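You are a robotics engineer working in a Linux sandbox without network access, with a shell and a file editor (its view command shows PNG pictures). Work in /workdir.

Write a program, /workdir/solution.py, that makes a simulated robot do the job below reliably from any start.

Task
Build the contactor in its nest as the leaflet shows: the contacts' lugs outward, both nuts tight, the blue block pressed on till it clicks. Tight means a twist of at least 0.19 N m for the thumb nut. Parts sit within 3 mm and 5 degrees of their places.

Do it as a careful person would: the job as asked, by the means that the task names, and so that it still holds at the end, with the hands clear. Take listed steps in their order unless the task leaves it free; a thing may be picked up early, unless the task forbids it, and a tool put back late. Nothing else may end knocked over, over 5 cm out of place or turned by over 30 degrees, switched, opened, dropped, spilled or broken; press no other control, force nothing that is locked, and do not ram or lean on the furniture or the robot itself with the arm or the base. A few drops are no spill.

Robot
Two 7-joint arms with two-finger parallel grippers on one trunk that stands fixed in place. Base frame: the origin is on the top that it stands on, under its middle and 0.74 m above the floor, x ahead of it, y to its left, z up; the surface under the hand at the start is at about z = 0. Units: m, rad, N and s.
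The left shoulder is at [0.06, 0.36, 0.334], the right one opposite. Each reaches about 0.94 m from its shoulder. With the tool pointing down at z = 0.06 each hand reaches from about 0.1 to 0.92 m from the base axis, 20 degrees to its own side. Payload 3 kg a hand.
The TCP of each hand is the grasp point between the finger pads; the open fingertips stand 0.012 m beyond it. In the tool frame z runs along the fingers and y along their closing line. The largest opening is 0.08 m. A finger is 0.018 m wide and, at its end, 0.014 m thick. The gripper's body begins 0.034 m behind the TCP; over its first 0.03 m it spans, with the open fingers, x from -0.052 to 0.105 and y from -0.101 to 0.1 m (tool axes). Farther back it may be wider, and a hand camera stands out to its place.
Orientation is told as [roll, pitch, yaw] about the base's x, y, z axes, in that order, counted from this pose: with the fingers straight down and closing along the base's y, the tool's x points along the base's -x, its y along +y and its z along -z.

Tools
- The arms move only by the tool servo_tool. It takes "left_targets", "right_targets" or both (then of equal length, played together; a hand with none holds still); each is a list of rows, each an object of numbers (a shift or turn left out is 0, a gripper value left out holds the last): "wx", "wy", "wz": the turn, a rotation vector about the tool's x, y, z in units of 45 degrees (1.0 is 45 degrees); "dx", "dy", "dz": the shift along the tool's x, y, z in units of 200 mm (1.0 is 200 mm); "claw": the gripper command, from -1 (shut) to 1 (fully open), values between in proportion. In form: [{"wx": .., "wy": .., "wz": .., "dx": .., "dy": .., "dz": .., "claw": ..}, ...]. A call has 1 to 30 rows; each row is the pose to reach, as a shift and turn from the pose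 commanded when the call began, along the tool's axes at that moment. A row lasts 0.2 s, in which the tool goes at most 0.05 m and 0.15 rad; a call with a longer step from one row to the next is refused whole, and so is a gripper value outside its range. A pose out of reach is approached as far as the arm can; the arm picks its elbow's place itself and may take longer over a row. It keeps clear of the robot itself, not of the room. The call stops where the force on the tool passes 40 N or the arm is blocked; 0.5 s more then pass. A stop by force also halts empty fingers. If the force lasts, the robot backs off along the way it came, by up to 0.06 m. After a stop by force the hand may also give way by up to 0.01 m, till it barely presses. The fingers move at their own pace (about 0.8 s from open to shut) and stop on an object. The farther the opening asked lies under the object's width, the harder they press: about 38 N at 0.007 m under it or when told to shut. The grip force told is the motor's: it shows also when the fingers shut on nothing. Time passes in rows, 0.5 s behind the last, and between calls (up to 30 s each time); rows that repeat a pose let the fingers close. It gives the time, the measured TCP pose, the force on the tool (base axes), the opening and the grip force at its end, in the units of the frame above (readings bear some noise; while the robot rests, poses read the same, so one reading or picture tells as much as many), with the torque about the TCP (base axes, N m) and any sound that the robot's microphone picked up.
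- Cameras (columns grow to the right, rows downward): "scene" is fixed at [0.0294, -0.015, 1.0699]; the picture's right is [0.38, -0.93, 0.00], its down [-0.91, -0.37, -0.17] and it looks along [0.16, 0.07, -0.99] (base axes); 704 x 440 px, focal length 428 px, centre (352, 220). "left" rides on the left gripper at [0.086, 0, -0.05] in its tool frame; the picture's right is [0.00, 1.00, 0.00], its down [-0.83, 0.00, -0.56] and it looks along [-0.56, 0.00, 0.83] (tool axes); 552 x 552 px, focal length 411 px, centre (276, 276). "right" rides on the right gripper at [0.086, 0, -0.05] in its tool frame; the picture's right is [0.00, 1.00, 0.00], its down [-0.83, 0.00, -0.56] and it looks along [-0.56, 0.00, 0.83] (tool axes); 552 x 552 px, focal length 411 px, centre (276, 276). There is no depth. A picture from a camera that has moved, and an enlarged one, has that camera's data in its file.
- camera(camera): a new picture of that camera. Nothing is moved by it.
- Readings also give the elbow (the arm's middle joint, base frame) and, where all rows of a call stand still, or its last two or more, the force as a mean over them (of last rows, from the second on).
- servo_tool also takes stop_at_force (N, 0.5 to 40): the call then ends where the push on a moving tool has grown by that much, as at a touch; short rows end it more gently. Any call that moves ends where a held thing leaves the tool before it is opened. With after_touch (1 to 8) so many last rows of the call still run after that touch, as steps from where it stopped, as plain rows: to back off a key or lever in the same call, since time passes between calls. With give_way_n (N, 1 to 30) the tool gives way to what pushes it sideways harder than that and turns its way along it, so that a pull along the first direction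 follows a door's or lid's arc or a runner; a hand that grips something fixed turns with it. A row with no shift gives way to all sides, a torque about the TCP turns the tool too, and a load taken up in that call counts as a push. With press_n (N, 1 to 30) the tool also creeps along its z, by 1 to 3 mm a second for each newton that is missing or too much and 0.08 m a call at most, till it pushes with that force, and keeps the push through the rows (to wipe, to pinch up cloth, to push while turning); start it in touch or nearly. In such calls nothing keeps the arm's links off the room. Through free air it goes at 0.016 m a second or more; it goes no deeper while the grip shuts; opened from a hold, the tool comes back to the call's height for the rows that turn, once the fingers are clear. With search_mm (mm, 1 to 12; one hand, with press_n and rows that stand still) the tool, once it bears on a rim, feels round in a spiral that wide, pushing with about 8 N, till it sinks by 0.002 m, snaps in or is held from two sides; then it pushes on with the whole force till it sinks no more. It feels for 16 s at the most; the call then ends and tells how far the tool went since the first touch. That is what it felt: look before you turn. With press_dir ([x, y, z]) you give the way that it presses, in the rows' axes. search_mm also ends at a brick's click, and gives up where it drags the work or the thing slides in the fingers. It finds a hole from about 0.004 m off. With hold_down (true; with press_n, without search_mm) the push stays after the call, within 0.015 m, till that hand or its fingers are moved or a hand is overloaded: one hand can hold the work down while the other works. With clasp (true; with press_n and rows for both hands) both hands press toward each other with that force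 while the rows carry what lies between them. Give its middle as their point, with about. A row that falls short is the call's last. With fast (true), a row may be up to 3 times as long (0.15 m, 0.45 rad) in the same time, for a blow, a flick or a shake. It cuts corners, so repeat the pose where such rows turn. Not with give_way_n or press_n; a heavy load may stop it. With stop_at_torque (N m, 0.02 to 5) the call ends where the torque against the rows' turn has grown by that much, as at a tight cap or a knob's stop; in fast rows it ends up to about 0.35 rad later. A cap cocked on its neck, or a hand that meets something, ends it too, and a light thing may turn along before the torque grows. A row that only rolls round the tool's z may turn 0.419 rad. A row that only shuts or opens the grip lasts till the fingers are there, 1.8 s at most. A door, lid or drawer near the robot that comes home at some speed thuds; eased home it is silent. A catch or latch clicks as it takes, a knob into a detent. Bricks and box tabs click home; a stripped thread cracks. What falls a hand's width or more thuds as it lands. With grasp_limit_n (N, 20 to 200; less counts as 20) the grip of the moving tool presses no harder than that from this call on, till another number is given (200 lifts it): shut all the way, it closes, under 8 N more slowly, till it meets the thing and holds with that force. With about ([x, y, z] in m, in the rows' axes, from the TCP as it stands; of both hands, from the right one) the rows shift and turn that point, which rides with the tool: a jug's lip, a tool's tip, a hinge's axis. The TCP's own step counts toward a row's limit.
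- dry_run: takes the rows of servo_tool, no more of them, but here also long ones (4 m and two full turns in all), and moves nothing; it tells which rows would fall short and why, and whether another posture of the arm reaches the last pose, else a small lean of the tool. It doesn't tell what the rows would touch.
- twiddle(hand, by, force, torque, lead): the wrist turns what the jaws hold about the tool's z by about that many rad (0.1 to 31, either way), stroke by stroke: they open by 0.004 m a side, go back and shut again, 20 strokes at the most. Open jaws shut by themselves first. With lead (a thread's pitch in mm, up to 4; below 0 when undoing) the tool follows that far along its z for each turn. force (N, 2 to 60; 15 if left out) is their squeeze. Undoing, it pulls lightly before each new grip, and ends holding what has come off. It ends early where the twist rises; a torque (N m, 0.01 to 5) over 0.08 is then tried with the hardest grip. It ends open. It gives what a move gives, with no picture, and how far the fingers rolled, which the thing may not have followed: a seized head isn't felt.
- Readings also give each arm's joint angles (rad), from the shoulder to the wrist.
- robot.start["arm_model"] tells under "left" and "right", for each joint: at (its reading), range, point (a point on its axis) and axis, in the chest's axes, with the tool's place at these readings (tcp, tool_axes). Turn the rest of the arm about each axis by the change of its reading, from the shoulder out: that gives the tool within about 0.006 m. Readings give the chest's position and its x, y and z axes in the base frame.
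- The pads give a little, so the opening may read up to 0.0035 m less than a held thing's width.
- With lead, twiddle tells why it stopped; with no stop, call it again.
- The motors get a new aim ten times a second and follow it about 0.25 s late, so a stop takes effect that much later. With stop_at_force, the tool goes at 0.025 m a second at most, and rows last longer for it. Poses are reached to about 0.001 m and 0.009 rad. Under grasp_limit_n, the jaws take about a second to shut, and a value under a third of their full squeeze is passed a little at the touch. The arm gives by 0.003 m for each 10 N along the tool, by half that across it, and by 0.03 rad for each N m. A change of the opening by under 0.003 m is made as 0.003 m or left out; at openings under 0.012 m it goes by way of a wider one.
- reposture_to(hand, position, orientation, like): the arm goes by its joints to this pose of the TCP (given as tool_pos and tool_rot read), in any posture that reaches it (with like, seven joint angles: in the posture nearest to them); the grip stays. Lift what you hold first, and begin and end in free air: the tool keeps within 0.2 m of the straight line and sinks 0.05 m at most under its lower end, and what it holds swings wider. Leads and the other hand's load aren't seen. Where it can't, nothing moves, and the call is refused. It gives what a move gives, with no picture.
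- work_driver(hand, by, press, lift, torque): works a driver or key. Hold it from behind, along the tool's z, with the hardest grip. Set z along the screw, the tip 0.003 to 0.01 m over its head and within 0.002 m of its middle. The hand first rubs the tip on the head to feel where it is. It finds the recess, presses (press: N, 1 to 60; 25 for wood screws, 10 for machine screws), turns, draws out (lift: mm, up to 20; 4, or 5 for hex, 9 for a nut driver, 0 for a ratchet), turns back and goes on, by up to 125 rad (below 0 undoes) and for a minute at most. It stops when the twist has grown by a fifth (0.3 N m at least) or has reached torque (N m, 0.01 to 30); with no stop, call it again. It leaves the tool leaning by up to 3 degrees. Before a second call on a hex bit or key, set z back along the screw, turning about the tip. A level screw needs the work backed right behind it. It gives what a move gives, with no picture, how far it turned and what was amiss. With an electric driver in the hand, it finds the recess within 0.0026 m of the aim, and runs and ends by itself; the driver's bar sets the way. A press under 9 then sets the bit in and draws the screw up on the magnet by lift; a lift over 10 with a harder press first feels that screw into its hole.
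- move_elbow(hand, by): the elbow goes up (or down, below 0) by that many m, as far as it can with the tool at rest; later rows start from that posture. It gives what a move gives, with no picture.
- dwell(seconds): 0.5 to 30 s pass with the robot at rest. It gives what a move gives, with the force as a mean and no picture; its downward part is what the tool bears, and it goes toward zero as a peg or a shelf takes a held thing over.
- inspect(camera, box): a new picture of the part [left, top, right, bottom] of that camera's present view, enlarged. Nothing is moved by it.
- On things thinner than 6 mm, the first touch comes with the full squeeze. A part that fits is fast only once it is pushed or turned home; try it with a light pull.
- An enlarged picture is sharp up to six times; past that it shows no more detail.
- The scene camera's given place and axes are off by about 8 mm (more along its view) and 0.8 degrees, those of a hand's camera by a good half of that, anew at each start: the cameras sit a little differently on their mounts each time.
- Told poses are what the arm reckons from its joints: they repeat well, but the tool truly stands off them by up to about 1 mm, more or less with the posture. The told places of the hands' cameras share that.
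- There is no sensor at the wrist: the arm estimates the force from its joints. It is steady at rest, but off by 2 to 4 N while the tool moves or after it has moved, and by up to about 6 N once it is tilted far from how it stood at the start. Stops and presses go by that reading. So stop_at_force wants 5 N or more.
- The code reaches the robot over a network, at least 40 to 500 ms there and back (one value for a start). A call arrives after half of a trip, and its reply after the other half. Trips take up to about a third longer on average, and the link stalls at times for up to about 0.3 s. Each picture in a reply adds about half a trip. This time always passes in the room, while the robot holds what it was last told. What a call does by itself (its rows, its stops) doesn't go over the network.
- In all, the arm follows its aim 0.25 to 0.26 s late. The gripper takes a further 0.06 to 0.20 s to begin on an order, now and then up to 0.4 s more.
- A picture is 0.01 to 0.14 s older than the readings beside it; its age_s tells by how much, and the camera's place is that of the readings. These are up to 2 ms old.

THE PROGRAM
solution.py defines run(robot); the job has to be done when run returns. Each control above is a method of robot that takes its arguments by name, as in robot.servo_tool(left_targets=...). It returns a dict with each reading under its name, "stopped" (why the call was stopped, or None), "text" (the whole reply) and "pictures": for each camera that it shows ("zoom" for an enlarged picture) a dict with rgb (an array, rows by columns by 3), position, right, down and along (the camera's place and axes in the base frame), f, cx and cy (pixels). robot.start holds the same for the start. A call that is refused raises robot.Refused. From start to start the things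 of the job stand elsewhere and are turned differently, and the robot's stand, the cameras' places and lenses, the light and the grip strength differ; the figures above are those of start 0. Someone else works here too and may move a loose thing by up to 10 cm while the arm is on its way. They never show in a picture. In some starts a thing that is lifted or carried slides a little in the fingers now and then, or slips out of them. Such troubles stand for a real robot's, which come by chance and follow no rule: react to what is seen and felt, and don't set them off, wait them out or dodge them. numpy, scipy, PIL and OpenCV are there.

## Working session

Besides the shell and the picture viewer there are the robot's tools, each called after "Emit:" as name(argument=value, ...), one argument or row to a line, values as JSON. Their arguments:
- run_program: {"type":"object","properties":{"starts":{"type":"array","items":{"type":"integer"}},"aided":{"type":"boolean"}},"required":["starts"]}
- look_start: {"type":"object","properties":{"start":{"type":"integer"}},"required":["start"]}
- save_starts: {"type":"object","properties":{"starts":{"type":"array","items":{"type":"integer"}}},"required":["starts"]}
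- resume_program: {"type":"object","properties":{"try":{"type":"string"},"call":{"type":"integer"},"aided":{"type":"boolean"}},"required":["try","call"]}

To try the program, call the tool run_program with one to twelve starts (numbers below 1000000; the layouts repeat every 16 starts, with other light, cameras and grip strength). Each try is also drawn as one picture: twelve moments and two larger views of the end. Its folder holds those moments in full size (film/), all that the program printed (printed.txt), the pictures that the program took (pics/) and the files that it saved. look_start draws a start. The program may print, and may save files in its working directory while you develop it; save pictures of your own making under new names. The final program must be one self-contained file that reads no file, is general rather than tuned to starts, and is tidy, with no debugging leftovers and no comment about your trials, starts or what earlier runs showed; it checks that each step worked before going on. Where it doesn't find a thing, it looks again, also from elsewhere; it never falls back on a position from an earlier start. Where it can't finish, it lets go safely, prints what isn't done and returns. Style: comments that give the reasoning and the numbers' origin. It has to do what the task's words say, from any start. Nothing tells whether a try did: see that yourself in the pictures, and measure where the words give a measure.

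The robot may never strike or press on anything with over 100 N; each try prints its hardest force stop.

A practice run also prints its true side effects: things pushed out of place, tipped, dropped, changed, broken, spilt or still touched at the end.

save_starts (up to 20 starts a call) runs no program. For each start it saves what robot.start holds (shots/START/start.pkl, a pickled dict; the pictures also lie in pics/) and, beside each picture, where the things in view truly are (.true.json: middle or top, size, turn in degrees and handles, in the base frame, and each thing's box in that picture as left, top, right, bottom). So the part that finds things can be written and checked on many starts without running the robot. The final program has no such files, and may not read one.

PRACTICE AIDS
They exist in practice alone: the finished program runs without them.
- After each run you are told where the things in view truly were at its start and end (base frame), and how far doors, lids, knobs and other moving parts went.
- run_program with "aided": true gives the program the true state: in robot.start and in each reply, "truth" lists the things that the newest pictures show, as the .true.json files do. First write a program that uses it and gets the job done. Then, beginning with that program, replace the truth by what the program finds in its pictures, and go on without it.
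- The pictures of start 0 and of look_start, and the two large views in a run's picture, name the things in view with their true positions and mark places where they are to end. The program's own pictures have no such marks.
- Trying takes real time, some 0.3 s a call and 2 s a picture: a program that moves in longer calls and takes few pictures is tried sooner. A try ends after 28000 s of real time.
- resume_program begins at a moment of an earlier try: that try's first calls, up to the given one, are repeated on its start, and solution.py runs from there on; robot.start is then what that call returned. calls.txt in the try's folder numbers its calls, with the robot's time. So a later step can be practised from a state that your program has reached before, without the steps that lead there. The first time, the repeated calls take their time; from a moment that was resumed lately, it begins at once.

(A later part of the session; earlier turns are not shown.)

```bash
cd /workdir && cat src/70_plan.py; sed -n 1,134p src/90_job.py
```

```text
# --------------------------------------------------------- seats and grips

# Each step of the leaflet: the part; what it is set on; how high over its seat it first meets a pin or
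# wall, and how high it is clear of all near it (mm); and its seats in the frame (x, y, z in mm, and degrees).
Step = namedtuple("Step", "kind base entry clear seats")
STEPS = [
    Step("coil", "frame", 34, 48, [(0, 0, 12, 0)]),
    Step("spring", "frame", 6, 22, [(0, 0, 39.9, 0)]),
    Step("carrier", "frame", 5, 68, [(0, 0, 54.5, 0)]),
    Step("rail", "frame", 8, 34, [(0, y, 66, 0) for y in (-30, 30)]),
    Step("contact", "rail", 12, 28, [(x, y, 75.9, yaw) for y, yaw in ((-30, 0), (30, 180)) for x in (-30, 0, 30)]),
    Step("bridge", "carrier", 11.5, 26, [(x, 0, 82.9, 0) for x in (-30, 0, 30)]),
    Step("chute", "frame", 44, 58, [(0, 0, 75.9, 0)]),
    Step("nut", "frame", 12, 26, [(x, 0, 107.8, 0) for x in (-58, 58)]),
    Step("block", "chute", 7, 24, [(0, 0, 107.8, 0)]),
]
STEP_OF = {step.kind: step for step in STEPS}
FASTENED = ("nut", "block")     # these take a twist or a push; the others sit by their weight
SNUG = ("chute", "nut")         # these have less play on the long studs than the hand's finest step

# Where a part is pinched: x and y on the part, the closing line's direction (degrees), the width
# there, and the heights of the fingertips and of the top of the pinched faces.  The first list
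# leaves room for the fingers at the seat, the best first; the second is only good for fetching.
PINCHES = {
    "coil": ([(0, 0, 90, 42, 21, 28), (6, 0, 90, 42, 22, 28)], []),
    # Round parts are tried every 20 degrees; for a tight spot, also in between.
    "spring": ([(0, 0, 90, 31.6, 4, 14)], [(0, 0, 100, 31.6, 4, 14)]),
    "carrier": ([(0, 0, 90, 17.8, 16, 28)],
                [(0, 0, 0, 73.8, 16, 28), (30, 0, 90, 17.8, 16, 28), (30, 0, 0, 5, 31.5, 38)]),
    # Across its width a finger would land on the carrier, so a rail goes by its outer studs.
    "rail": ([(0, 0, 0, 65, 15.5, 21)], [(x, 0, 90, 25.9, 3, 10) for x in (0, 30, 55)] + [(30, 0, 0, 5, 16, 21)]),
    # The lug is the only grip that leaves room for the neighbours; the tips stay over the stud.
    "contact": ([(0, -16.5, 90, 2.9, 12, 19)], [(0, -14, 0, 20.8, 2.5, 19)]),
    "bridge": ([(0, 0, 90, 45.8, 5, 11), (0, 0, 0, 15.8, 5.5, 11), (0, 13, 0, 15.8, 5.5, 11)], []),
    "chute": ([(0, 0, 90, 49.9, 22, 32)], [(55, 0, 90, 49.9, 15, 32), (0, 0, 0, 22, 34, 39)]),
    "nut": ([(0, 0, 90, 24.4, 6, 14)], [(0, 0, 100, 24.4, 6, 14)]),
    "block": ([(0, 0, 90, 32, 12, 26), (0, 0, 0, 39.8, 12, 26)], []),
}
# Leans of the hand about its closing line; below 0 the camera goes up.  Steep ones reach in by an arm's foot.
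LEANS = (0, -15, 15, -30, 27, -40, -48, -55, -60)
# How far a part may be let slide down its stud or post where the fingers cannot follow, in mm.
DROPS = {"coil": (0, 2), "contact": (2, 3), "bridge": (2.5, 4.5, 6.5)}

# The most that a hand can lean either way with its fingertips near the mat.  A part that is turned
# through the 80 degrees between them is well past its tipping point, and falls the rest of the way.
TURN_OVER = {30: -50, -50: 30}

# T: the hand's pose in the part's frame.  width: 0 where the pads will turn the part as they shut.
# leaves: the part's pose over a spot as it is let go there.  rest: how it then lies.
Grip = namedtuple("Grip", "T width opening cost leaves rest")
# target: the part's pose at the end.  drop: how far over its seat it is let go; None where it goes on the mat.
Plan = namedtuple("Plan", "arm part grip target drop", defaults=(None, None))


def symmetries(kind):
    return [flat(yaw=angle * DEG) for angle in range(0, 360, PERIODS[kind] or 20)]


@lru_cache(None)
def pinching(lean, tips):
    """A leaning hand with its pads' middle (8 mm past the TCP) over the origin, and its fingertips' height (mm).

    They are as low as asked, unless that would bring the palm within 4 mm of the mat.
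    """
    axes = turn(y=lean * DEG)
    corner = 12 * axes[2, 2] + 9 * abs(axes[0, 2])
    height = max(tips + corner, 4 - (PALM @ axes[2]).min() / MM)
    return pose(np.array([8 * axes[0, 2], 0, height]) * MM, axes), height - corner


def jaws_for(width):
    """Under 12 mm the jaws would go by way of a wider opening anyway."""
    return min(WIDE, max(15, width + 10))


def pinched(hand, points, half=10, depth=-1):
    """The middle and the width of those points that lie between the pads, all in mm.

    They count within half of the pads' middle line, and from depth behind the tips.
    """
    x, y, z = carry(inv(hand), points).T / MM
    y = y[(abs(x) < half) & (z > depth - 12) & (z < (6 if depth > 0 else 34))]
    return ((y.min() + y.max()) / 2, np.ptp(y)) if len(y) else (0, 0)


@lru_cache(None)
def upright_grips(kind, fetching):
    """All grips on an upright part; for fetching the hand may also lean, about its closing line."""
    seating, others = PINCHES[kind]
    found = {}
    for rank, (x, y, line, width, tips, top) in enumerate(seating + others if fetching else seating):
        for lean in LEANS if fetching else (0,):
            hand, lowest = pinching(lean, tips)
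            if lowest > top - 5:        # the pads would have too little to hold on to
                continue
            for twin, side in itertools.product(symmetries(kind), BOTH):
                T = twin @ flat(x * MM, y * MM, 0, (line + 90 * side) * DEG) @ hand
                grip = Grip(T, width, jaws_for(width), 0.6 * rank + abs(lean) / 20, np.eye(4), 0)
                found[(np.round(T, 4) + 0.0).tobytes()] = grip
    return list(found.values())


@lru_cache(None)
def turning_grips(kind, number):
    """The grips that can turn a fallen part back."""
    rest, found = rests(kind)[number], []
    twins = symmetries(kind) if abs(rest.T[2, 2]) > 0.95 else [np.eye(4)]
    for side, (lean, after) in itertools.product(BOTH, TURN_OVER.items()):
        heading = flat(*rest.point[:2] * MM, 0, np.arctan2(*rest.axis[1::-1]) + side * 90 * DEG)
        T = inv(rest.T) @ heading @ pinching(lean, max(2.5, rest.point[2] - 8))[0]
        covered = pinched(T, SHAPES[kind].points, 8, 1)[1] > rest.width - 3     # by more than the pads' very edge
        if covered and (after - lean) * (heading[:3, 1] @ rest.axis) < 0:
            hand = heading @ pinching(after, 2.5)[0]
            leaves = grounded(kind, (hand @ inv(T))[:3, :3])
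            leaves = raised(leaves, max(0.0, (hand - leaves @ T)[2, 3]))
            found += [Grip(twin @ T, rest.width, jaws_for(rest.width), 0, leaves @ inv(twin), rest.back)
                      for twin in twins]
    return found


def closing_lines(kind, axes):
    """Level directions in which jaws can shut on a part that is turned like this.

    Gives each one's heading, and the turn that squares the part up between the pads.
    """
    ring = [turn(z=angle * DEG)[0] for angle in range(0, 360, 90 if PERIODS[kind] else 10)]
    # The jaws may shut somewhat askew; less so on a long part, whose far end then swings round.
    skews, found = span(1, (20 if norm(SHAPES[kind].high - SHAPES[kind].low) < 0.07 else 11) * DEG), []
    for line, skew in itertools.product(np.array([*ring, (0, 0, 1), (0, 0, -1)]) @ axes.T, skews):
        heading = np.arctan2(line[1], line[0]) + skew
        # Of three square axes, one is always within 36 degrees of level.
        if abs(line[2]) < 0.6:
            found.append((heading, np.cross(line, turn(z=heading)[:, 0])))
    return {round(heading / DEG / 10) % 36: (heading, squaring)
            for heading, squaring in sorted(found, key=lambda pair: -norm(pair[1]))}.values()


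@lru_cache(None)
def rough_grips(kind, number, attitude):
    """Grips that fetch a part as it is turned (a rotation vector), worked out from its shape."""
    shape, lying, found = SHAPES[kind], grounded(kind, turn(*attitude)), {}
    points, middle = carry(lying, np.vstack([shape.points, *shape.hulls])), carry(lying, shape.middle)
    for heading, squaring in closing_lines(kind, lying[:3, :3]):
        square, skewed = ((points - middle) @ turn(*share * squaring).T + middle for share in (1, -0.5))
        base = flat(yaw=heading - 90 * DEG)
        length = np.ptp(points @ base[:3, 0])
        heights = [2.5, *np.arange(5, points[:, 2].max() / MM - 4, 5)]
        for lean, tips, x in itertools.product(LEANS, heights, span(5, length / 10)):
            hand = base @ flat(x) @ pinching(lean, tips)[0]
            width, (centre, room) = pinched(hand, square)[1], pinched(hand, points)
            # The part would be squeezed out if its widest place were not well on the pads,
            # or if it could also get narrower by turning the wrong way.
            if (2.5 < width < pinched(hand, square, 5, 4)[1] + 0.4 and room < WIDE - 6
                    and pinched(hand, skewed)[1] - room > 0.25 * (room - width) - 0.1):
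                T = inv(lying) @ hand @ flat(y=centre * MM)
                cost = 6 + abs(lean) / 20 + abs(x) / 0.015 + norm(squaring) / (10 * DEG) + tips / 20 + (tips < 5)
                found[T.tobytes()] = Grip(T, width * (norm(squaring) < 5 * DEG), jaws_for(room), cost, lying, number)
    return list(found.values())


def grips(part, fetching=True):
    """The usual grips on a part.  Only an upright one can go straight to its seat."""
    if part.askew() or part.rest() and not fetching:
        return []
    return turning_grips(part.kind, part.rest()) if part.rest() else upright_grips(part.kind, fetching)


def all_grips(part):
    attitude = untwist(flat(yaw=-yaw_of(part.stance())) @ part.T)[3:]
    return grips(part) + rough_grips(part.kind, part.rest(), tuple(np.round(attitude, 2)))


def strain_cost(strain):
    """Near the limit it rises steeply, as a dry run is then likely to fail."""
    return 1.5 * strain ** 4 + 80 * max(0.0, strain - 0.93)


def picks(relief, arm, T, choice):
    """The grips that an arm has reach and room for on a part at T, each with its cost."""
    if not choice:
        return
    hands = np.array([T @ grip.T for grip in choice])
    strains = np.maximum(arm.strain(hands), arm.strain(raised(hands, 0.045)))
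    for grip, hand, strain in zip(choice, hands, strains):
        tightness = relief.tightness(arm, hand, grip.opening) if strain <= UTMOST else None
        if tightness is not None:
            yield grip.cost + tightness + strain_cost(strain), grip


def seatings(relief, arm, kind, grip, seat):
    """The ways to set a part that is held by this grip on a seat, each with its cost, pose and drop."""
    for twin in symmetries(kind):
        hand = seat @ twin @ grip.T
        strain = arm.strain([hand, raised(hand, 0.08)]).max()
        if strain > 1:
            continue
        for drop in DROPS.get(kind, (0,)):
            tightness = relief.tightness(arm, raised(hand, drop * MM), release(grip))
            if tightness is not None:
                yield tightness + 0.5 * drop + strain_cost(strain), seat @ twin, drop * MM
                break


def release(grip):
    """The opening that frees a part: 3 mm a side, so as to keep off its neighbours."""
    return min(grip.opening, max(13, (grip.width or WIDE) + 6))


def direct_plans(relief, arm, part, seats):
    """Plans that take a part straight to one of these seats, each with its cost."""
    for cost, grip in picks(relief, arm, part.T, grips(part, False)):
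        for seat in seats:
            for more, target, drop in seatings(relief, arm, part.kind, grip, seat):
                spin = abs(wrap(yaw_of(target) - yaw_of(part.T)))
                yield cost + more + 0.2 * spin, Plan(arm, part, grip, target, drop)


def cheapest(rated, count=None):
    return [plan for _, plan in sorted(rated, key=rating_of)[:count]]


def free_spots(relief, kind, near, shunned):
    """Poses on bare mat between the arms' feet, where the mat is sure to be: roomy and near ones first.

    shunned lists places to keep away from, each with its distance.
    """
    x, y = np.meshgrid(np.arange(0.12, 0.5, 0.02), np.arange(-0.32, 0.33, 0.02))
    spots = np.c_[x.ravel(), y.ravel()]
    for place, distance in shunned:
        spots = spots[norm(spots - place[:2], axis=1) > distance]
    cells = np.round((spots - relief.ORIGIN) / MM).astype(int)
    room = cv2.distanceTransform(np.uint8(relief.grown[0] == 0), cv2.DIST_L2, 3)[cells[:, 1], cells[:, 0]] * MM
    shape = SHAPES[kind]
    order = np.argsort(0.1 * norm(spots - near[:2], axis=1) - np.minimum(room, 0.05 + shape.high[0]))
    poses = (flat(*spots[i], 0, angle * DEG) for i in order[:120:4] for angle in range(0, 360, 30))
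    return [T for T in poses if relief.under(carry(T, shape.points[::4]), 12).max() == 0]


# ---------------------------------------------------------------- planning

def hover(plan):
    """Where the hand waits over a part: the fingertips some 50 mm up, over any loose part."""
    hand = plan.part.T @ plan.grip.T
    return raised(hand, max(0.065, plan.part.top() + 0.025) - hand[2, 3])


def offer(plan):
    """Where the hand first holds a part over its target; on the mat, higher than any loose part (39 mm)."""
    return raised(plan.target @ plan.grip.T, (45 if plan.drop is None else STEP_OF[plan.part.kind].clear) * MM)


def set_downs(relief, plan, spots):
    """The plan, completed with each of these spots that it has room for; each with its cost and the spot's number."""
    yaw = yaw_of(plan.part.T @ plan.grip.T)
    for number, spot in enumerate(spots):
        target = spot @ plan.grip.leaves
        for cost, _ in picks(relief, plan.arm, target, [plan.grip]):
            spin = abs(wrap(yaw_of(target @ plan.grip.T) - yaw))
            yield cost + 0.3 * spin, number, plan._replace(target=target, drop=None)


def cargo(kind, inside):
    """Points of a held part, in the hand's frame."""
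    return carry(inside, SHAPES[kind].points[::6])


class Planner(Bench):
    """Chooses which arm takes which part, how, and where to."""

    def __init__(self, robot):
        super().__init__(robot)
        self.failures = Counter()       # grips that went wrong, so that others are tried next
        self.shunned = []               # spots that turned out not to be bare, or hard to take a part from

    def open_seats(self, step):
        seats = [self.frame.T @ flat(x * MM, y * MM, z * MM, yaw * DEG) for x, y, z, yaw in step.seats]
        taken = [part.seat[:3, 3] for part in self.placed if part.kind == step.kind]
        return [seat for seat in seats if all(norm(seat[:3, 3] - place) > 0.01 for place in taken)]

    def relief_for(self, step, others=()):
        """The bench as it will be when a step begins."""
        earlier = STEPS[:STEPS.index(step)]
        built = [Thing(before.kind, seat) for before in earlier for seat in self.open_seats(before)]
        return Relief([*self.fixed, *built, *others])

    def handicap(self, arm, grip):
        """Changing arms costs a little; a grip that has failed, more."""
        return 0.7 * arm.parked + 1.5 * self.failures[arm, grip.T.tobytes()]

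    def reaches(self, arm, part, grip, relief):
        """Tries a grip on a part in a dry run."""
        self.clear_for(arm)
        there = relief.route(arm, arm.aim, hover(Plan(arm, part, grip)))
        return there and arm.can([*thinned(there), part.T @ grip.T], grip.opening)

    def workable(self, plan, relief):
        """Tries the whole of a plan in a dry run."""
        arm, grip = plan.arm, plan.grip
        self.clear_for(arm)
        there = relief.route(arm, arm.aim, hover(plan))
        over = there and relief.route(arm, hover(plan), offer(plan), cargo(plan.part.kind, inv(grip.T)))
        if not over:
            return False
        poses = [*thinned(there), plan.part.T @ grip.T, hover(plan), *thinned(over), plan.target @ grip.T]
        return arm.can(poses, grip.opening)

    def choose(self, rated, relief, count=30):
        """The cheapest plan that its arm can carry out."""
        plans = cheapest(((cost + self.handicap(plan.arm, plan.grip), plan) for cost, plan in rated), count)
        for arm in dict.fromkeys(plan.arm for plan in plans):
            for plan in plans:
                if plan.arm is arm and self.workable(plan, relief):
                    return plan
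        return None

    def seating_plan(self, parts):
        """A plan that takes one of these parts straight to a seat."""
        relief, seats = self.relief(), self.open_seats(STEP_OF[parts[0].kind])
        rated = (pair for arm in self.arms for part in parts for pair in direct_plans(relief, arm, part, seats))
        return self.choose(rated, relief)

    def fetch_plan(self, part, choice, shunned=()):
        """A plan that sets a part down where it can be taken straight to its seat, or that turns a fallen one back."""
        step, relief = STEP_OF[part.kind], self.relief()
        rated = [(cost + self.handicap(arm, grip), (arm, grip)) for arm in self.arms
                 for cost, grip in picks(relief, arm, part.T, choice(part))]
        if not rated:
            return None
        others = [other for other in self.loose if other is not part]
        without, later, seats = Relief(self.fixed + others), self.relief_for(step, others), self.open_seats(step)
        spots = free_spots(without, part.kind, part.T[:3, 3], [*self.shunned, *shunned])

        @lru_cache(None)
        def worth(number, rest):
            """What the next move would cost from a spot: to the seat or, if it is still not upright, another turn."""
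            ahead = Thing(part.kind, spots[number] @ rests(part.kind)[rest].T)
            moves = (picks(without, arm, ahead.T, grips(ahead)) if rest else direct_plans(later, arm, ahead, seats)
                     for arm in self.arms)
            return min((cost for cost, _ in itertools.chain(*moves)), default=np.inf)

        for arm, grip in cheapest(rated, 100):
            if self.reaches(arm, part, grip, relief):
                plans = ((cost + worth(number, grip.rest), plan)
                         for cost, number, plan in set_downs(without, Plan(arm, part, grip), spots))
                plan = self.choose(itertools.islice((pair for pair in plans if pair[0] < np.inf), 30), relief, 8)
                if plan:
                    return plan
        return None

    def unblocking_plan(self, part, choice):
        """A plan that fetches away a neighbour which stands in the way of a good grip on a part."""
        alone = Relief([*self.fixed, part])
        neighbours = {other: Relief([other]) for other in self.loose
                      if other is not part and norm(other.T[:2, 3] - part.T[:2, 3]) < 0.3}
        rated = []
        for arm in self.arms:
            for cost, grip in picks(alone, arm, part.T, choice(part)):
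                blockers = [other for other, relief in neighbours.items()
                            if relief.tightness(arm, part.T @ grip.T, grip.opening) is None]
                if blockers:
                    rated.append((cost + len(blockers), (arm, grip, blockers)))
        # A leaning hand takes up to 0.25 m of room.
        fetch = lru_cache(None)(lambda other: self.fetch_plan(other, choice, [(part.T[:3, 3], 0.27)]))
        return first(fetch(other) for arm, grip, blockers in cheapest(rated, 100)
                     if self.reaches(arm, part, grip, alone) for other in blockers)

    def freeing_plan(self, parts):
        """A plan that moves one of these parts, or what is in its way; the usual grips are tried first."""
        return first(planner(part, choice) for choice in (grips, all_grips)
                     for planner in (self.fetch_plan, self.unblocking_plan) for part in parts)

    def hemmed_in(self, part):
```

```bash
cd /workdir && cat src/80_bench.py
```

```text
# --------------------------------------------------- knowing what is where

DOWN = -34.28 * DEG         # the lean at which a hand's camera looks straight down
# Where the camera goes to survey the mat: x, y and height.  The first four cover it;
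# the rest see past the arms' feet, the post and the frame, and out to the arms' reach.
STATIONS = [(0.28, 0.45, 0.55), (0.28, 0.15, 0.55), (0.28, -0.15, 0.55), (0.28, -0.45, 0.55),
            (0.16, -0.1, 0.42), (0.45, -0.15, 0.5), (0.45, -0.6, 0.5), (0.16, -0.65, 0.5),
            (0.16, 0.1, 0.42), (0.45, 0.15, 0.5), (0.45, 0.6, 0.5), (0.16, 0.65, 0.5)]
CLOSER = [(x, y, 0.33) for y in span(4, 0.15) for x in (0.2, 0.42)]      # for what those have not shown


def viewpoint(point, yaw, distance, lean=0.0):
    """The hand's pose from which its camera looks at a point."""
    axes = turn(z=yaw) @ turn(y=lean)
    return pose(point - axes @ (CAMERA[:3, 3] + distance * CAMERA[:3, 2]), axes)


def round_about(point, yaw, distance):
    """Viewpoints of a point, beginning with those that are nearest to this heading and distance."""
    return (viewpoint(point, yaw + roll, distance + more, lean)
            for roll in (0, 0.7, -0.7, 1.5, -1.5) for more in (0, 0.07) for lean in (-15 * DEG, DOWN))


class Bench:
    """What stands where, and the ways of the arms among it."""

    def __init__(self, robot):
        self.robot = robot
        self.arms = [Arm(robot, hand) for hand in ("left", "right")]
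        self.frame = self.nest = self.leaflet = None
        self.plinth = Thing("plinth", np.eye(4))
        self.loose, self.placed = [], []
        self.fallen = set()     # the kinds of which a part may lie another way up
        self.vanished = {}      # by kind, where a part was last seen before it went missing

    @property
    def assembly(self):
        return [self.frame, self.nest, *self.placed] if self.frame else []

    @property
    def fixed(self):
        return [*self.assembly, self.plinth] + ([self.leaflet] if self.leaflet else [])

    def relief(self):
        return Relief(self.fixed + self.loose)

    def besides(self, part):
        return self.fixed + [other for other in self.loose if other is not part]

    def crowded(self, part):
        """Whether another thing stands within 4 mm of a part."""
        return Relief(self.besides(part)).under(carry(part.T, part.shape.points), 4).max() > 0

    def at_frame(self, point):
        return norm(point[:2] - self.frame.T[:2, 3]) < 0.1

    def wanted(self):
        """How many of each kind have still to be built in."""
        return Counter({step.kind: len(step.seats) for step in STEPS}) - Counter(part.kind for part in self.placed)

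    def missing(self):
        return self.wanted() - Counter(part.kind for part in self.loose)

    def go(self, arm, goal, opening=None, load=None, relief=None):
        """Takes the hand to goal by a clear way, if there is one that the arm can follow; says whether it got there."""
        way = (relief or self.relief()).route(arm, arm.aim, goal, load)
        if way is None or not arm.can(thinned(way), opening):
            return False
        try:
            arm.move(way, opening)
        except OutOfReach:
            return False
        arm.aim = arm.told()        # the robot rounds each aim, and that would add up
        return True

    def travel(self, arm, goal, **options):
        """Goes there once the other arm is out of the way."""
        self.clear_for(arm)
        return self.go(arm, goal, **options)

    def look_from(self, arm, poses):
        """A view from the first of these poses that the hand has reach and ample room for, or None."""
        relief = self.relief()
        for T in poses:
            roomy = arm.strain([T])[0] < 1 and relief.tightness(arm, T, WIDE) == 0
            if roomy and self.travel(arm, T, opening=WIDE, relief=relief):
                return arm.look()
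        return None

    def ways_up(self, arm, load):
        """Ways up that keep off the things: the straight one, then with the hand first righted, turned or shifted."""
        relief, place, starts = self.relief(), pose(arm.aim[:3, 3]), []
        yield [raised(arm.aim, ALOFT - arm.aim[2, 3])]
        for move, axes in itertools.product(lattice((0, 60, -60), (0, 60, -60), 10, 0, 0, (0, 35, -35)),
                                            (turn(z=yaw_of(arm.aim)), arm.aim[:3, :3])):
            start = place @ move @ pose(axes=axes)
            if all(relief.tightness(arm, T, arm.opening) is not None and (load is None or relief.clears(T, load))
                   for T in between(arm.aim, start, 4 * MM, 0.03)):
                starts.append(start)
                yield [start, raised(start, ALOFT - start[2, 3])]
        yield from ([start, raised(start, 0.04)] for start in starts)       # part of the way is better than none

    def park(self, arm, load=None):
        """Takes an arm home.  If the robot itself bars the usual way, the hand is worked upward, try by try."""
        if not arm.parked:
            attempt(self.go, arm, arm.home, None, load)
            for _ in range(6):
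                way = arm.aim[2, 3] < ALOFT - 0.01 and first(filter(arm.can, self.ways_up(arm, load)))
                if not way:
                    break
                attempt(arm.move, way)
            arm.unwind()

    def clear_for(self, arm):
        for other in self.arms:
            if other is not arm:
                self.park(other)

    def survey(self, stations):
        for x, y, height in stations:
            arm, T = self.arms[int(y < 0)], viewpoint((x, y, 0), np.pi, height, DOWN)
            if self.travel(arm, flat(min(0.0, arm.off_wall(T[None])[0])) @ T, opening=WIDE):
                yield arm.look_closely()

    def take_stock(self):
        """Finds the bench's edge, the frame and the leaflet, gauges the cameras on the frame, and finds the parts."""
        for arm in self.arms:
            arm.unwind()
        edge = max(far_edge(arm.look()) for arm in self.arms)
        for arm in self.arms:
            arm.bound = edge
        views, stands = [], []
        for view in self.survey(STATIONS):
            views.append(view)
            stands += find(view, ["stand"], [])
            if len(views) >= 4:
                self.leaflet = find_leaflet(views) or self.leaflet
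                if self.leaflet and any(rating > 0.45 for rating, _ in stands):
                    break
        else:
            raise Trouble("the frame or the leaflet is not to be seen")
        T = max(stands, key=rating_of)[1].T
        self.frame, self.nest = Thing("frame", T), Thing("nest", T)
        for arm in reversed(self.arms):
            self.gauge(arm)
        for view in views:
            view.T = view.told @ view.arm.mount
        self.leaflet = find_leaflet(views) or self.leaflet
        fit(views, {self.leaflet: spread(4, 4, 0, 0, 0, 1.5)}, reaches=(8, 6, 4, 3))
        self.merge(found for view in views for found in find(view, self.wanted(), self.fixed))
        self.search(self.wanted(), STATIONS[4:])

    def gauge(self, arm):
        """Measures how the camera truly sits on the hand, from views of the frame from all round."""
        middle = carry(self.frame.T, (0, 0, 0.04))
        outward = np.r_[unit(middle[:2] - arm.shoulder[:2]), 0]
        inward = np.arctan2(-outward[1], -outward[0])

        def look(roll, distance):
            yaw = inward + arm.side * roll * DEG
            return self.look_from(arm, (viewpoint(middle + shift * outward, yaw, distance + more)
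                                        for shift in (0, 0.05, 0.1) for more in (0, 0.06)))

        for rolls in ((80, 10, -70, -150), (-120, -40, 40, 100)):
            views = list(filter(None, map(look, rolls, (0.33, 0.26, 0.33, 0.26))))
            stand = Thing("stand", self.frame.T)
            mount, sureness = calibrated(views, stand)
            if sureness > 0.45:
                break
        else:
            raise Trouble(f"the {arm.hand} camera could not be gauged on the frame")
        arm.mount = arm.mount @ mount
        self.frame.T = self.nest.T = stand.T
        fit(views, {self.frame: spread(0.7, 0.7, 0, 0, 0, 0.7), self.nest: spread(0.7, 0.7, 0, 0, 0, 0.7)})

    def merge(self, finds):
        """Adds the best rated finds to the loose parts; a second find in the same place is the same part."""
        for rating, part in sorted(finds, key=rating_of, reverse=True):
            near = any(other.shape.near(carry(inv(other.T), part.middle()), 6 * MM) for other in self.loose)
            if not near and (rating > 0.6 or rating > 0.45 and part.kind in self.missing()):
                self.loose.append(part)

    def note(self, view, held=()):
        """Brings the loose parts up to date with a picture: forgets those that are gone, adds those that have come.

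        Gives those that it shows to be still there.
        """
        around, sure, gone, doubted = [*self.fixed, *held], [], [], []
        # A steel face may mirror the mat, so it neither fills its own silhouette nor shows that it hides another.
        signs = evidence(view, around) * (1 - silhouette(view, held))
        for part in list(self.loose):
            scale = MM * view.scale(part.T[:3, 3])      # under a pixel to the millimetre, a part is not judged
            if part.propped() or scale < 1 or not view.inside(view.project(part.corners())).all():
                continue
            trial = Thing(part.kind, part.T)
            sureness = settle(view, trial, [*self.besides(part), *held], 5)
            filled, _, colour = likeness(view, trial, signs)
            fitting = colour > 0.5 and sureness > 0.4
            if fitting and filled > 0.75:
                sure.append(part)
                if scale > 1.2:     # a coarser picture would not better its pose
                    part.T = trial.T
            elif np.mean(signs[silhouette(view, [part]) > 0] == 0) < 0.15:      # not merely hidden
                self.loose.remove(part)
                gone.append(part)
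                if likeness(view, part, signs)[0] > (-0.4 if fitting else 0.2):
                    doubted.append(part)
        self.merge(find(view, self.wanted(), around + self.loose, self.fallen))
        # Where something still stands and nothing better was found, the old part is kept.
        self.merge((0.5, part) for part in doubted)
        self.vanished.update({part.kind: part.middle() for part in gone if part.kind in self.missing()})
        return sure

    def reconsider(self, view, part):
        """Judges anew, from close by, which way up a part lies."""
        for rating, thing in find(view, [part.kind], self.besides(part), self.fallen):
            change = inv(part.T) @ thing.T
            turned = min(norm(untwist(change @ twin)[3:]) for twin in symmetries(part.kind)) > 15 * DEG
            if rating > 0.6 and turned and part.shape.near(carry(change, part.shape.middle), 6 * MM):
                part.T = thing.T

    def search(self, kinds, stations):
        """Looks over the mat till no part of these kinds is missing; says whether that came about."""
        looks = self.survey(stations)
        while set(kinds) & set(self.missing()):
            view = next(looks, None)
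            if view is None:
                return False
            self.note(view)
        return True

    def nooks(self, near):
        """Where a falling part may have been caught, nearest first: at the loose parts, round the frame and on it."""
        points = [np.r_[point[:2], 0.015] for point in (near, *(part.middle() for part in self.loose))]
        points += list(carry(self.frame.T, [(0, 0, 0.05), (0, 0, 0.097), *((0.08 * s, 0, 0.015) for s in BOTH),
                                            *((0, 0.06 * s, 0.015) for s in BOTH)]))
        chosen = []
        for point in sorted(points, key=lambda point: norm(point - near)):
            if all(norm(point - other) > 0.045 for other in chosen):
                chosen.append(point)
        return chosen

    def close_views(self, point):
        """Views of a point from three sides; none if neither hand gets at least two."""
        for arm in sorted(self.arms, key=lambda arm: -arm.side * point[1]):
            inward = np.arctan2(*(arm.shoulder - point)[1::-1])
            views = list(filter(None, (self.look_from(arm, round_about(point, inward + arm.side * roll * DEG, 0.2))
                                       for roll in (35, -45, -125))))
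            if len(views) > 1:
                return views
        return []

    def hunt(self, kind, points):
        """Looks closely round these points for a part that may lie on or against others; says whether it found one."""
        for point in points:
            views = self.close_views(point)
            if self.at_frame(point):
                for view in views:
                    self.register(view)
            known = [thing for thing in self.fixed + self.loose if norm(thing.middle() - point) < 0.25]
            sureness, part = find_propped(views, kind, point, known)
            if sureness > 0.45:
                if not part.propped():
                    part.T = flat(*part.stance()[:2, 3], 0, yaw_of(part.stance())) @ rests(kind)[part.rest()].T
                self.loose.append(part)
                return True
        return False

    def find_again(self, kind, near):
        """Looks for a part that has got lost: where it was last, then all over the mat and in every nook."""
        self.fallen.add(kind)
        before, nooks, overhead = list(self.loose), self.nooks(near), (max(near[0], 0.16), near[1], 0.35)
        for arm in self.arms:
            if not arm.parked:      # from far enough to show the neighbours too, which may have been moved
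                self.note(self.look_from(arm, round_about(nooks[0], yaw_of(arm.aim), 0.24)) or arm.look())
        for stations, points in (([overhead], nooks[:2]), (STATIONS, nooks[2:]), (CLOSER, [])):
            if self.search([kind], stations) or self.hunt(kind, points):
                break
        for part in [part for part in self.loose if part.kind == kind and part not in before and not part.propped()]:
            if self.crowded(part):      # from above, a part that leans on its neighbour may seem to lie flat
                self.loose.remove(part)
                if not self.hunt(kind, [part.middle()]):
                    self.loose.append(part)

    def register(self, view, held=()):
        """Corrects a view by the assembly, so that it tells places on the frame truly; gives the assembly's support."""
        told, riders, landmarks = view.T, [*view.fingers, *held], self.assembly
        inside, everything = [inv(told) @ thing.T for thing in riders], [*landmarks, *held]
        # The arm stands off its told pose by a few millimetres, differently in each posture.
        play = spread(1.5, 1.5, 1.5, 0.12, 0.12, 0.12)

        def place(T):
            view.T = T
            for thing, relative in zip(riders, inside):
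                thing.T = T @ relative

        def aligned(T):
            place(T)
            fit([view], dict.fromkeys(landmarks), held, (2.5, 1.8, 1.2, 0.9), play)
            marks = np.concatenate([borne_out(view, thing, everything) for thing in landmarks])
            return marks.sum() / max(len(marks), 100), view.T

        sureness, T = aligned(view.arm.slack @ told)
        if sureness < 0.65:     # it may have latched on to the wrong edges: a wider search, on the plainest landmark
            place(told)
            plainest = max(landmarks, key=lambda thing: len(view.visible(thing, everything)))
            poses = plainest.T @ lattice(span(5, 1.3), span(5, 1.3), span(1, 2), 0, 0, 0)
            others = [thing for thing in everything if thing is not plainest]
            sighting = best_fit(view, plainest, poses, play, others, 0.7)[1]
            sureness, T = max((sureness, T), aligned(plainest.T @ inv(sighting) @ told), key=rating_of)
        if sureness > 0.45:
            place(T)
            settled = {part: spread(0.3, 0.3, 0.2, 0.2, 0.2, 0.3) for part in self.placed}
            fit([view], {self.frame: None, self.nest: spread(0.3, 0.3, 0, 0, 0, 0.2), **settled}, held,
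                (1.2, 0.9, 0.7, 0.5), play)
            view.arm.slack = view.T @ inv(told)
        place(view.arm.slack @ told)
        return sureness
```

```bash
cd /workdir && cat src/50_arm.py src/60_room.py
```

```text
# -------------------------------------------------------------------- arms
# The hand's frame is the tool's, turned over so that z points up the hand.  An
# upright hand is then flat(x, y, z, yaw), and yaw tells where its camera is.

# The camera's pose on the hand, as the robot's description gives it.
CAMERA = pose((0.086, 0, 0.05), turn(y=34.28 * DEG) @ np.array([[0, -1, 0], [-1, 0, 0], [0, 0, -1]]))
ROW_NAMES = ("dx", "dy", "dz", "wx", "wy", "wz")
ROW_UNITS = np.array([0.2, -0.2, -0.2, 45 * DEG, -45 * DEG, -45 * DEG])
WIDE = 80       # the jaws' largest opening; all openings are in mm
# The force reading is off by up to 4 N in motion, so a lighter touch would be a false alarm.
TOUCH = 6
# The arms' feet and the camera's post, as x, y and the radius within which the robot lets no part of a hand come.
PILLARS = np.array([(0.06, 0.36, 0.097), (0.06, -0.36, 0.097), (0, 0, 0.024)])
# From this height an arm may go by its joints: the hand then sinks up to 0.05 m, and the leaflet is 0.27 m high.
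ALOFT = 0.4
UTMOST = 1.05                               # the strain past which a pose is not worth a dry run
SHARES = np.linspace(0, 1, 41)[:, None]     # the stages of a way, from its start to its end
# Points all over the hand: a few to keep off the pillars, and many (without the fingers) to keep off the things.
BULK = np.vstack([skin(palm_model() + finger_model(30), 30), flange_points(84, 105, 135, 15)])
PALM = np.vstack([skin(palm_model(), 8), flange_points(84, 105, 125, 10), flange_points(110, 135, 250, 10)])


@lru_cache(None)
def finger_shape(opening):
    """What the fingers hide in a picture; a little bulkier than they are."""
    return Shape(finger_model(opening, 1.5), 50)


def between(start, goal, stride=0.047, swing=0.14):
    """Poses on the straight way to goal, no farther apart than a row may go."""
    step = untwist(inv(start) @ goal)
    count = max(1, int(np.ceil(max(norm(step[:3]) / stride, norm(step[3:]) / swing))))
    return [start @ twist(step * (i + 1) / count) for i in range(count)]


def off_pillars(poses, points):
    """For each pose, how far these points of the hand keep from the pillars."""
    places = points @ poses[:, :2, :3].transpose(0, 2, 1) + poses[:, None, :2, 3]
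    return (norm(places[:, :, None] - PILLARS[:, :2], axis=3) - PILLARS[:, 2]).min((1, 2))


class Arm:
    def __init__(self, robot, hand):
        self.robot, self.hand, self.side = robot, hand, 1 if hand == "left" else -1
        self.reply = robot.start
        self.shoulder = np.add(robot.start["chest position"], robot.start["arm_model"][hand]["point"][1])
        self.aim = self.told()          # the pose last commanded, from which rows count
        self.mount = np.eye(4)          # how the camera truly sits, against how it is told to
        self.slack = np.eye(4)          # what the last look at the frame said the told pose is off by
        # High over its own side: out of the other arm's way, and of its camera's.
        self.home = flat(0.4, 0.38 * self.side, 0.68, np.pi)
        self.parked = False
        self.bound = np.inf             # how far ahead it may come; a wall stands just behind the bench
        self.sounds = []                # what the microphone has picked up since it was last cleared
        self.levels = [0.7 * MM]        # how high the mat seems from close by: as usual, and as seen at each grip
        self.gains = 1.0
        self.gains = white_balance(self.view(robot.start["pictures"][hand]))

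    def read(self, name):
        return self.reply[f"{self.hand}_{name}"]

    def told(self):
        axes = Rotation.from_euler("xyz", self.read("tool_rot")).as_matrix() @ turn(z=np.pi)
        return pose(self.read("tool_pos"), axes)

    @property
    def opening(self):
        return self.read("opening") / MM

    def steps(self, poses):
        """Shifts and turns from the present aim; a turn counts on past half a circle, as the robot takes it."""
        steps = [np.zeros(6)]
        for T in poses:
            step = untwist(inv(self.aim) @ T)
            other = np.r_[step[:3], step[3:] - 2 * np.pi * unit(step[3:])]
            steps.append(min(step, other, key=lambda choice: norm(choice - steps[-1])))
        return np.array(steps)

    def rows(self, poses, opening=None):
        """The fingers wait for three rows, as a way begins by rising clear."""
        rows = [dict(zip(ROW_NAMES, step.tolist())) for step in self.steps(poses)[1:] / ROW_UNITS]
        if opening is not None:
            for row in rows[min(3, len(rows) - 1):]:
                row["claw"] = float(np.clip(2 * opening / WIDE - 1, -1, 1))
        return {f"{self.hand}_targets": rows}

    def call(self, tool, **arguments):
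        try:
            self.reply = getattr(self.robot, tool)(**arguments)
        except self.robot.Refused as refusal:
            raise Trouble(f"the {self.hand} arm refused {tool}: {refusal}") from refusal

    def servo(self, poses, opening=None, **options):
        """Plays rows; gives why they were stopped, or None."""
        self.call("servo_tool", **self.rows(poses, opening), **options)
        self.parked = False
        self.sounds.append(str(self.reply.get("heard")))
        stopped, short = self.reply["stopped"], "out of reach" in self.reply["text"]
        self.aim = self.told() if stopped or short else poses[-1]
        if short and not stopped and self.miss(poses[-1]) > 5:
            raise OutOfReach(f"the {self.hand} arm fell short of its aim")
        return stopped

    def miss(self, T):
        """How far the hand is off a pose, in mm; 0.6 degrees count as one."""
        step = untwist(inv(T) @ self.told())
        return max(norm(step[:3]) / MM, norm(step[3:]) / (0.6 * DEG))

    def move(self, waypoints, opening=None, stride=0.047, **options):
        poses = [T for a, b in zip([self.aim, *waypoints], waypoints) for T in between(a, b, stride)]
        poses.append(poses[-1])         # a row to settle in, as a picture often follows
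        while poses:
            # A call takes 30 rows; far from its first pose their turns grow, and one over 0.15 rad is refused.
            fitting = norm(np.diff(self.steps(poses[:30])[:, 3:], axis=0), axis=1) < 0.149
            count = int(np.cumprod(fitting).sum())
            stopped, poses = self.servo(poses[:count], opening, **options), poses[count:]
            if stopped:
                raise Trouble(f"the {self.hand} arm stopped on its way: {stopped}")
        if self.miss(self.aim) > 1.7:       # it lags where a joint has far to go
            self.servo([self.aim] * 5)

    def creep(self, waypoints):
        """Moves slowly, where the hand comes close to things; a bump ends the move."""
        self.move(waypoints, stride=0.01, stop_at_force=2 * TOUCH)

    def eased(self, goal, drifts):
        """Where the robot itself is in the way of a goal, moves it away by the least of these drifts that will do."""
        if off_pillars(goal[None], BULK)[0] >= 0.08:
            return goal
        place = goal[:2, 3]
        away = unit(place - min(PILLARS[:, :2], key=lambda pillar: norm(place - pillar)))
        goals = (flat(*drift * MM * away) @ goal for drift in (0, *drifts))
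        return next((T for T in goals if self.can(between(self.aim, T, 0.02))), goal)

    def rise(self, height, stride=0.047):
        self.move([self.eased(raised(self.aim, height), (12, 25, 50))], stride=stride)

    def feel(self, goal, stride=1.6 * MM, force=TOUCH):
        """Goes slowly to goal, or till it touches something; gives why it stopped, or None."""
        poses = between(self.aim, goal, stride, 0.04)
        return first(self.servo(poses[i:i + 30], stop_at_force=force) for i in range(0, len(poses), 30))

    def corrected(self, now, wanted):
        """The aim that takes the hand from where it is seen to where it is wanted.

        The motors' aims lie on a grid of 1 mm and half a degree, so only whole steps tell truly.
        """
        shift = np.round((wanted[:3, 3] - now[:3, 3]) / MM) * MM
        swing = np.round(untwist(wanted @ inv(now))[3:] / (0.5 * DEG)) * 0.5 * DEG
        return pose(self.aim[:3, 3] + shift, turn(*swing) @ self.aim[:3, :3])

    def grip(self, opening):
        return self.servo([self.aim], opening)

    def push(self, force):
        """Presses down, and eases off again by as much as the arm gave: 0.3 mm for each newton."""
        resting = self.read("wrist_force")[2]
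        self.servo([self.aim] * 15, press_n=force)
        self.aim = self.told()
        self.servo([raised(self.aim, max(0.0, self.read("wrist_force")[2] - resting) * 0.3 * MM)] * 3)
        self.aim = self.told()

    def clicked(self):
        return any(word in sound for sound in self.sounds for word in ("snap", "click"))

    def grope(self):
        """Feels round for the way on, with a light push, where a held part bears on a rim."""
        self.servo([self.aim] * 3, press_n=8, search_mm=2)
        self.aim = self.told()

    def screw(self, angle, torque, squeeze):
        """Turns a nut on an M5 stud (pitch 0.8 mm); says whether the twist rose to this torque."""
        self.call("twiddle", hand=self.hand, by=angle, force=squeeze, torque=torque, lead=np.copysign(0.8, angle))
        self.aim = self.told()
        return "rose to the torque" in str(self.reply["stopped"])

    def can(self, poses, opening=None):
        """Asks the robot whether the arm can follow these poses without meeting its limits or itself."""
        try:
            return f"{self.hand} hand would fall short" not in self.robot.dry_run(**self.rows(poses, opening))
        except self.robot.Refused:
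            return False

    def unwind(self):
        """Takes the arm home by its joints, to its plain posture, so that its elbow cannot drift from job to job."""
        if self.aim[2, 3] < ALOFT - 0.01:
            self.rise(ALOFT - self.aim[2, 3])
        self.call("reposture_to", hand=self.hand, position=self.home[:3, 3].tolist(), orientation=[0, 0, 0],
                  like=[-0.03, -0.45, 0, 1.6, 0, 1.99, -0.05])
        self.aim, self.parked = self.told(), not self.reply["stopped"]
        if not self.parked:
            raise Trouble(f"the {self.hand} arm stopped on its way home: {self.reply['stopped']}")

    def view(self, picture):
        view = View(picture, self.mount, self.gains)
        view.arm = self
        view.fingers = [Thing("fingers", self.seen(view), shape=finger_shape(round(self.opening)))]
        return view

    def seen(self, view):
        """The hand's pose in a view; the camera's pose is told more steadily than the tool's."""
        return view.T @ inv(CAMERA @ self.mount)

    def look(self):
        return self.view(self.robot.camera(camera=self.hand)["pictures"][self.hand])

    def look_closely(self):
        """The whole view at twice the size, put together from its enlarged quarters."""
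        tiles = [[self.robot.inspect(camera=self.hand, box=[x, y, x + 276, y + 276])["pictures"]["zoom"]
                  for x in (0, 276)] for y in (0, 276)]
        return self.view({**tiles[0][0], "rgb": np.vstack([np.hstack([tile["rgb"] for tile in row]) for row in tiles])})

    def wrists(self, poses):
        """Where the wrist joint is for these poses, and the last joint's angle from the middle of its range.

        By the arm's model the joint is 0.207 m up the hand and 0.088 m to its side.
        """
        ahead, up, place = poses[:, :3, 0], poses[:, :3, 2], poses[:, :3, 3]
        inward = unit(np.cross(up, np.cross(self.shoulder - place, up)))
        roll = self.side * np.arctan2((np.cross(inward, ahead) * up).sum(1), (inward * ahead).sum(1))
        return place + 0.207 * up + 0.088 * inward, wrap(roll + 0.785)

    def undersides(self, poses):
        """Points 70 mm under the middle of the wrist and of the forearm, which bulges some 80 mm to its side."""
        wrists = self.wrists(poses)[0]
        upward = unit(self.shoulder + (0, 0, 0.35) - wrists)
        across = unit(np.cross(poses[:, :3, 2], wrists - poses[:, :3, 3]))
        middles = np.array([wrists + a * across + b * upward for a in span(2, 0.04) for b in (0, 0.06, 0.12)])
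        return middles - (0, 0, 0.07)

    def housings(self, poses):
        """The middles (x, y) of the wrist's housings.  They are 60 mm in radius; the last is 0.25 m up the hand."""
        return np.vstack([self.undersides(poses)[..., :2], [poses[:, :2] @ (0, 0, 0.25, 1)]])

    def off_wall(self, poses):
        """For each pose, how far the hand and the wrist keep within the bound."""
        housings = self.housings(poses)[..., 0].max(0) + 0.06
        return self.bound - np.maximum(housings, (poses[:, 0, :3] @ BULK.T).max(1) + poses[:, 0, 3])

    def off_partner(self, poses):
        """For each pose, how far the wrist keeps from the other arm's shoulder; a dry run leaves no margin there.

        With that arm at home, its housings stand out 75 mm to either side.  The two radii make 120 mm; but in a
        reach across, the elbow stays out in front, and takes the wrist some 20 mm farther off than reckoned.
        """
        apart = abs(self.housings(poses) - self.shoulder[:2] * (1, -1)) - (0, 0.075)
        return norm(np.maximum(apart, 0), axis=2).min(0) - 0.1

    def strain(self, poses):
        """How near each pose is to the arm's limits, or to the robot itself: 0 is easy, 1 is hard, UTMOST the limit.

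        By the arm's model the wrist is 0.19 to 0.72 m from the shoulder, and rolls 2.86 rad either way.
        """
        poses = np.array(poses)
        wrists, roll = self.wrists(poses)
        stretch = abs(norm(wrists - self.shoulder, axis=1) - 0.456) / 0.25
        # The robot keeps a forearm 75 mm from the post's axis.
        forearms = wrists[:, :2] + SHARES[::2, None] * (self.shoulder - wrists)[:, :2]
        room = np.min([off_pillars(poses, BULK), self.off_partner(poses), norm(forearms, axis=2).min(0) - 0.075], 0)
        return np.max([stretch, abs(roll) / 2.75, 1 - room / 0.2 + 0.05 * (room < 0)], axis=0)


# ------------------------------------------------------ room for the hands

@lru_cache(None)
def finger_skin(opening):
    return skin(finger_model(opening), 3)


def tracks(start, goal, foot):
    """Lines over the mat from start to goal: straight, in arcs round the arm's foot, and bowed away from the post."""
    bow = np.sin(np.pi * SHARES)
    straight = start + SHARES * (goal - start)
    ends = np.array([(norm(end - foot), np.arctan2(*(end - foot)[::-1])) for end in (start, goal)])
    radius, angle = np.hsplit(ends[0] + SHARES * (ends[1] - ends[0]), 2)
    yield straight
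    for size in (0.05, 0.1, 0.15, 0.22):
        yield foot + (radius + size * bow) * np.c_[np.cos(angle), np.sin(angle)]
        yield straight + size * bow * unit((0.35, 0) - (start + goal) / 2)


class Relief:
    """The height of all that stands on the mat, on a grid of 1 mm.

    What clears it at some pose also clears it all the way straight up from there.
    """
    ORIGIN, SIZE = np.array([-0.25, -0.9]), np.array([1150, 1800])
    # Side margins in mm for the fingers and for the rest of the hand: ample, fair, and the least.
    MARGINS = ((3, 12), (2, 7), (1, 4))

    def __init__(self, things):
        layers = []
        for thing in things:
            for hull in thing.shape.hulls:
                low, high = carry(thing.T, hull).reshape(2, -1, 3)
                steps = 30 if thing.kind == "leaflet" else 1
                for i in range(steps):
                    layers.append(np.vstack([low + (high - low) * k / steps for k in (i, i + 1)]))
        heights = np.zeros(self.SIZE[::-1], np.float32)
        for layer in sorted(layers, key=lambda layer: layer[:, 2].max()):
            fill(heights, [(layer[:, :2] - self.ORIGIN) / MM], float(layer[:, 2].max()))
        self.grown = {0: heights}

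    def under(self, points, margin=0):
        if margin not in self.grown:
            kernel = disc(margin) if margin < 10 else np.ones((2 * margin - 3,) * 2, np.uint8)
            self.grown[margin] = cv2.dilate(self.grown[0], kernel)
        cells = np.clip(np.round((points[..., :2] - self.ORIGIN) / MM).astype(int), 0, self.SIZE - 1)
        return self.grown[margin][cells[..., 1], cells[..., 0]]

    def gap(self, points, margin):
        return (points[..., 2] - self.under(points, margin)).min()

    def clears(self, T, load):
        """Whether a held part, given as points in the hand's frame, keeps off the things."""
        return self.gap(carry(T, load), 4) > 0

    def tightness(self, arm, T, opening):
        """0 where the hand has ample room, 2 where it has the least that will do, None where it has not."""
        fingers, palm = carry(T, finger_skin(round(opening))), carry(T, PALM)
        if self.gap(arm.undersides(T[None]), 45) < 0 or arm.off_wall(T[None])[0] < 0:
            return None
        level = None
        for i, (near, far) in reversed(list(enumerate(self.MARGINS))):
            if self.gap(fingers, near) < 0.5 * MM or self.gap(palm, far) < 0.7 * far * MM:
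                break
            level = i
        return level

    def route(self, arm, start, goal, load=None):
        """Waypoints from start to goal: up, across as low as is safe, and down.  None where there is no way.

        load is points of a held part, in the hand's frame.
        """
        hand = np.vstack([finger_skin(WIDE)[::5], finger_skin(0)[::5], PALM[::3]] + ([] if load is None else [load]))
        before, after = (Rotation.from_matrix(T[:3, :3]).as_euler("ZYX") for T in (start, goal))
        spin, lean = wrap(after[0] - before[0]), after[1:] - before[1:]
        strained = [(0.06, None)]       # where no way is easy, the least strained one is left to a dry run
        for track, sweep in itertools.product(tracks(start[:2, 3], goal[:2, 3], arm.shoulder[:2]),
                                              (spin, spin - np.copysign(2 * np.pi, spin))):
            length = norm(np.diff(track, axis=0), axis=1).max() * len(track)
            count = int(max(length / 0.044, abs(sweep) / 0.125, norm(lean) / 0.06)) + 2
            shares = np.linspace(0, 1, count)[:, None]
            turns = Rotation.from_euler("ZYX", before + shares * np.r_[sweep, lean]).as_matrix()
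            places = np.transpose([np.interp(shares[:, 0], SHARES[:, 0], values) for values in track.T])
            across = [pose((*place, 0), axes) for place, axes in zip(places, turns)]
            # The arm cuts corners by some 15 mm at full speed.
            safe = max(20 * MM - self.gap(np.array([carry(T, hand) for T in across]), 22),
                       10 * MM - self.gap(arm.undersides(np.array(across)), 45))
            heights = np.maximum(safe, start[2, 3] + shares[:, 0] * (goal[2, 3] - start[2, 3]))
            across = [raised(T, z) for T, z in zip(across, heights)]
            way = [across[0], *across, across[-1], goal]
            # Where an end of the way is strained, or near a pillar, the rest of it may be as much so.
            poses = np.array([start, *way])
            strains, rooms, walls = arm.strain(poses), off_pillars(poses, hand), arm.off_wall(poses)
            excess = strains.max() - max(0.93, *(strains[[0, -1]] + 0.025))
            clear = rooms.min() >= min(0.005, *(rooms[[0, -1]] - 0.005)) and walls.min() >= min(0, walls[0]) - 0.005
            if safe < 0.5 and clear:
                if excess <= 0:
                    return way
                strained.append((excess, way))
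        return min(strained, key=rating_of)[1]


def thinned(way):
    """Enough of a route's waypoints for a dry run."""
    return way[1:-2:max(1, (len(way) + 2) // 6)] + way[-2:]
```

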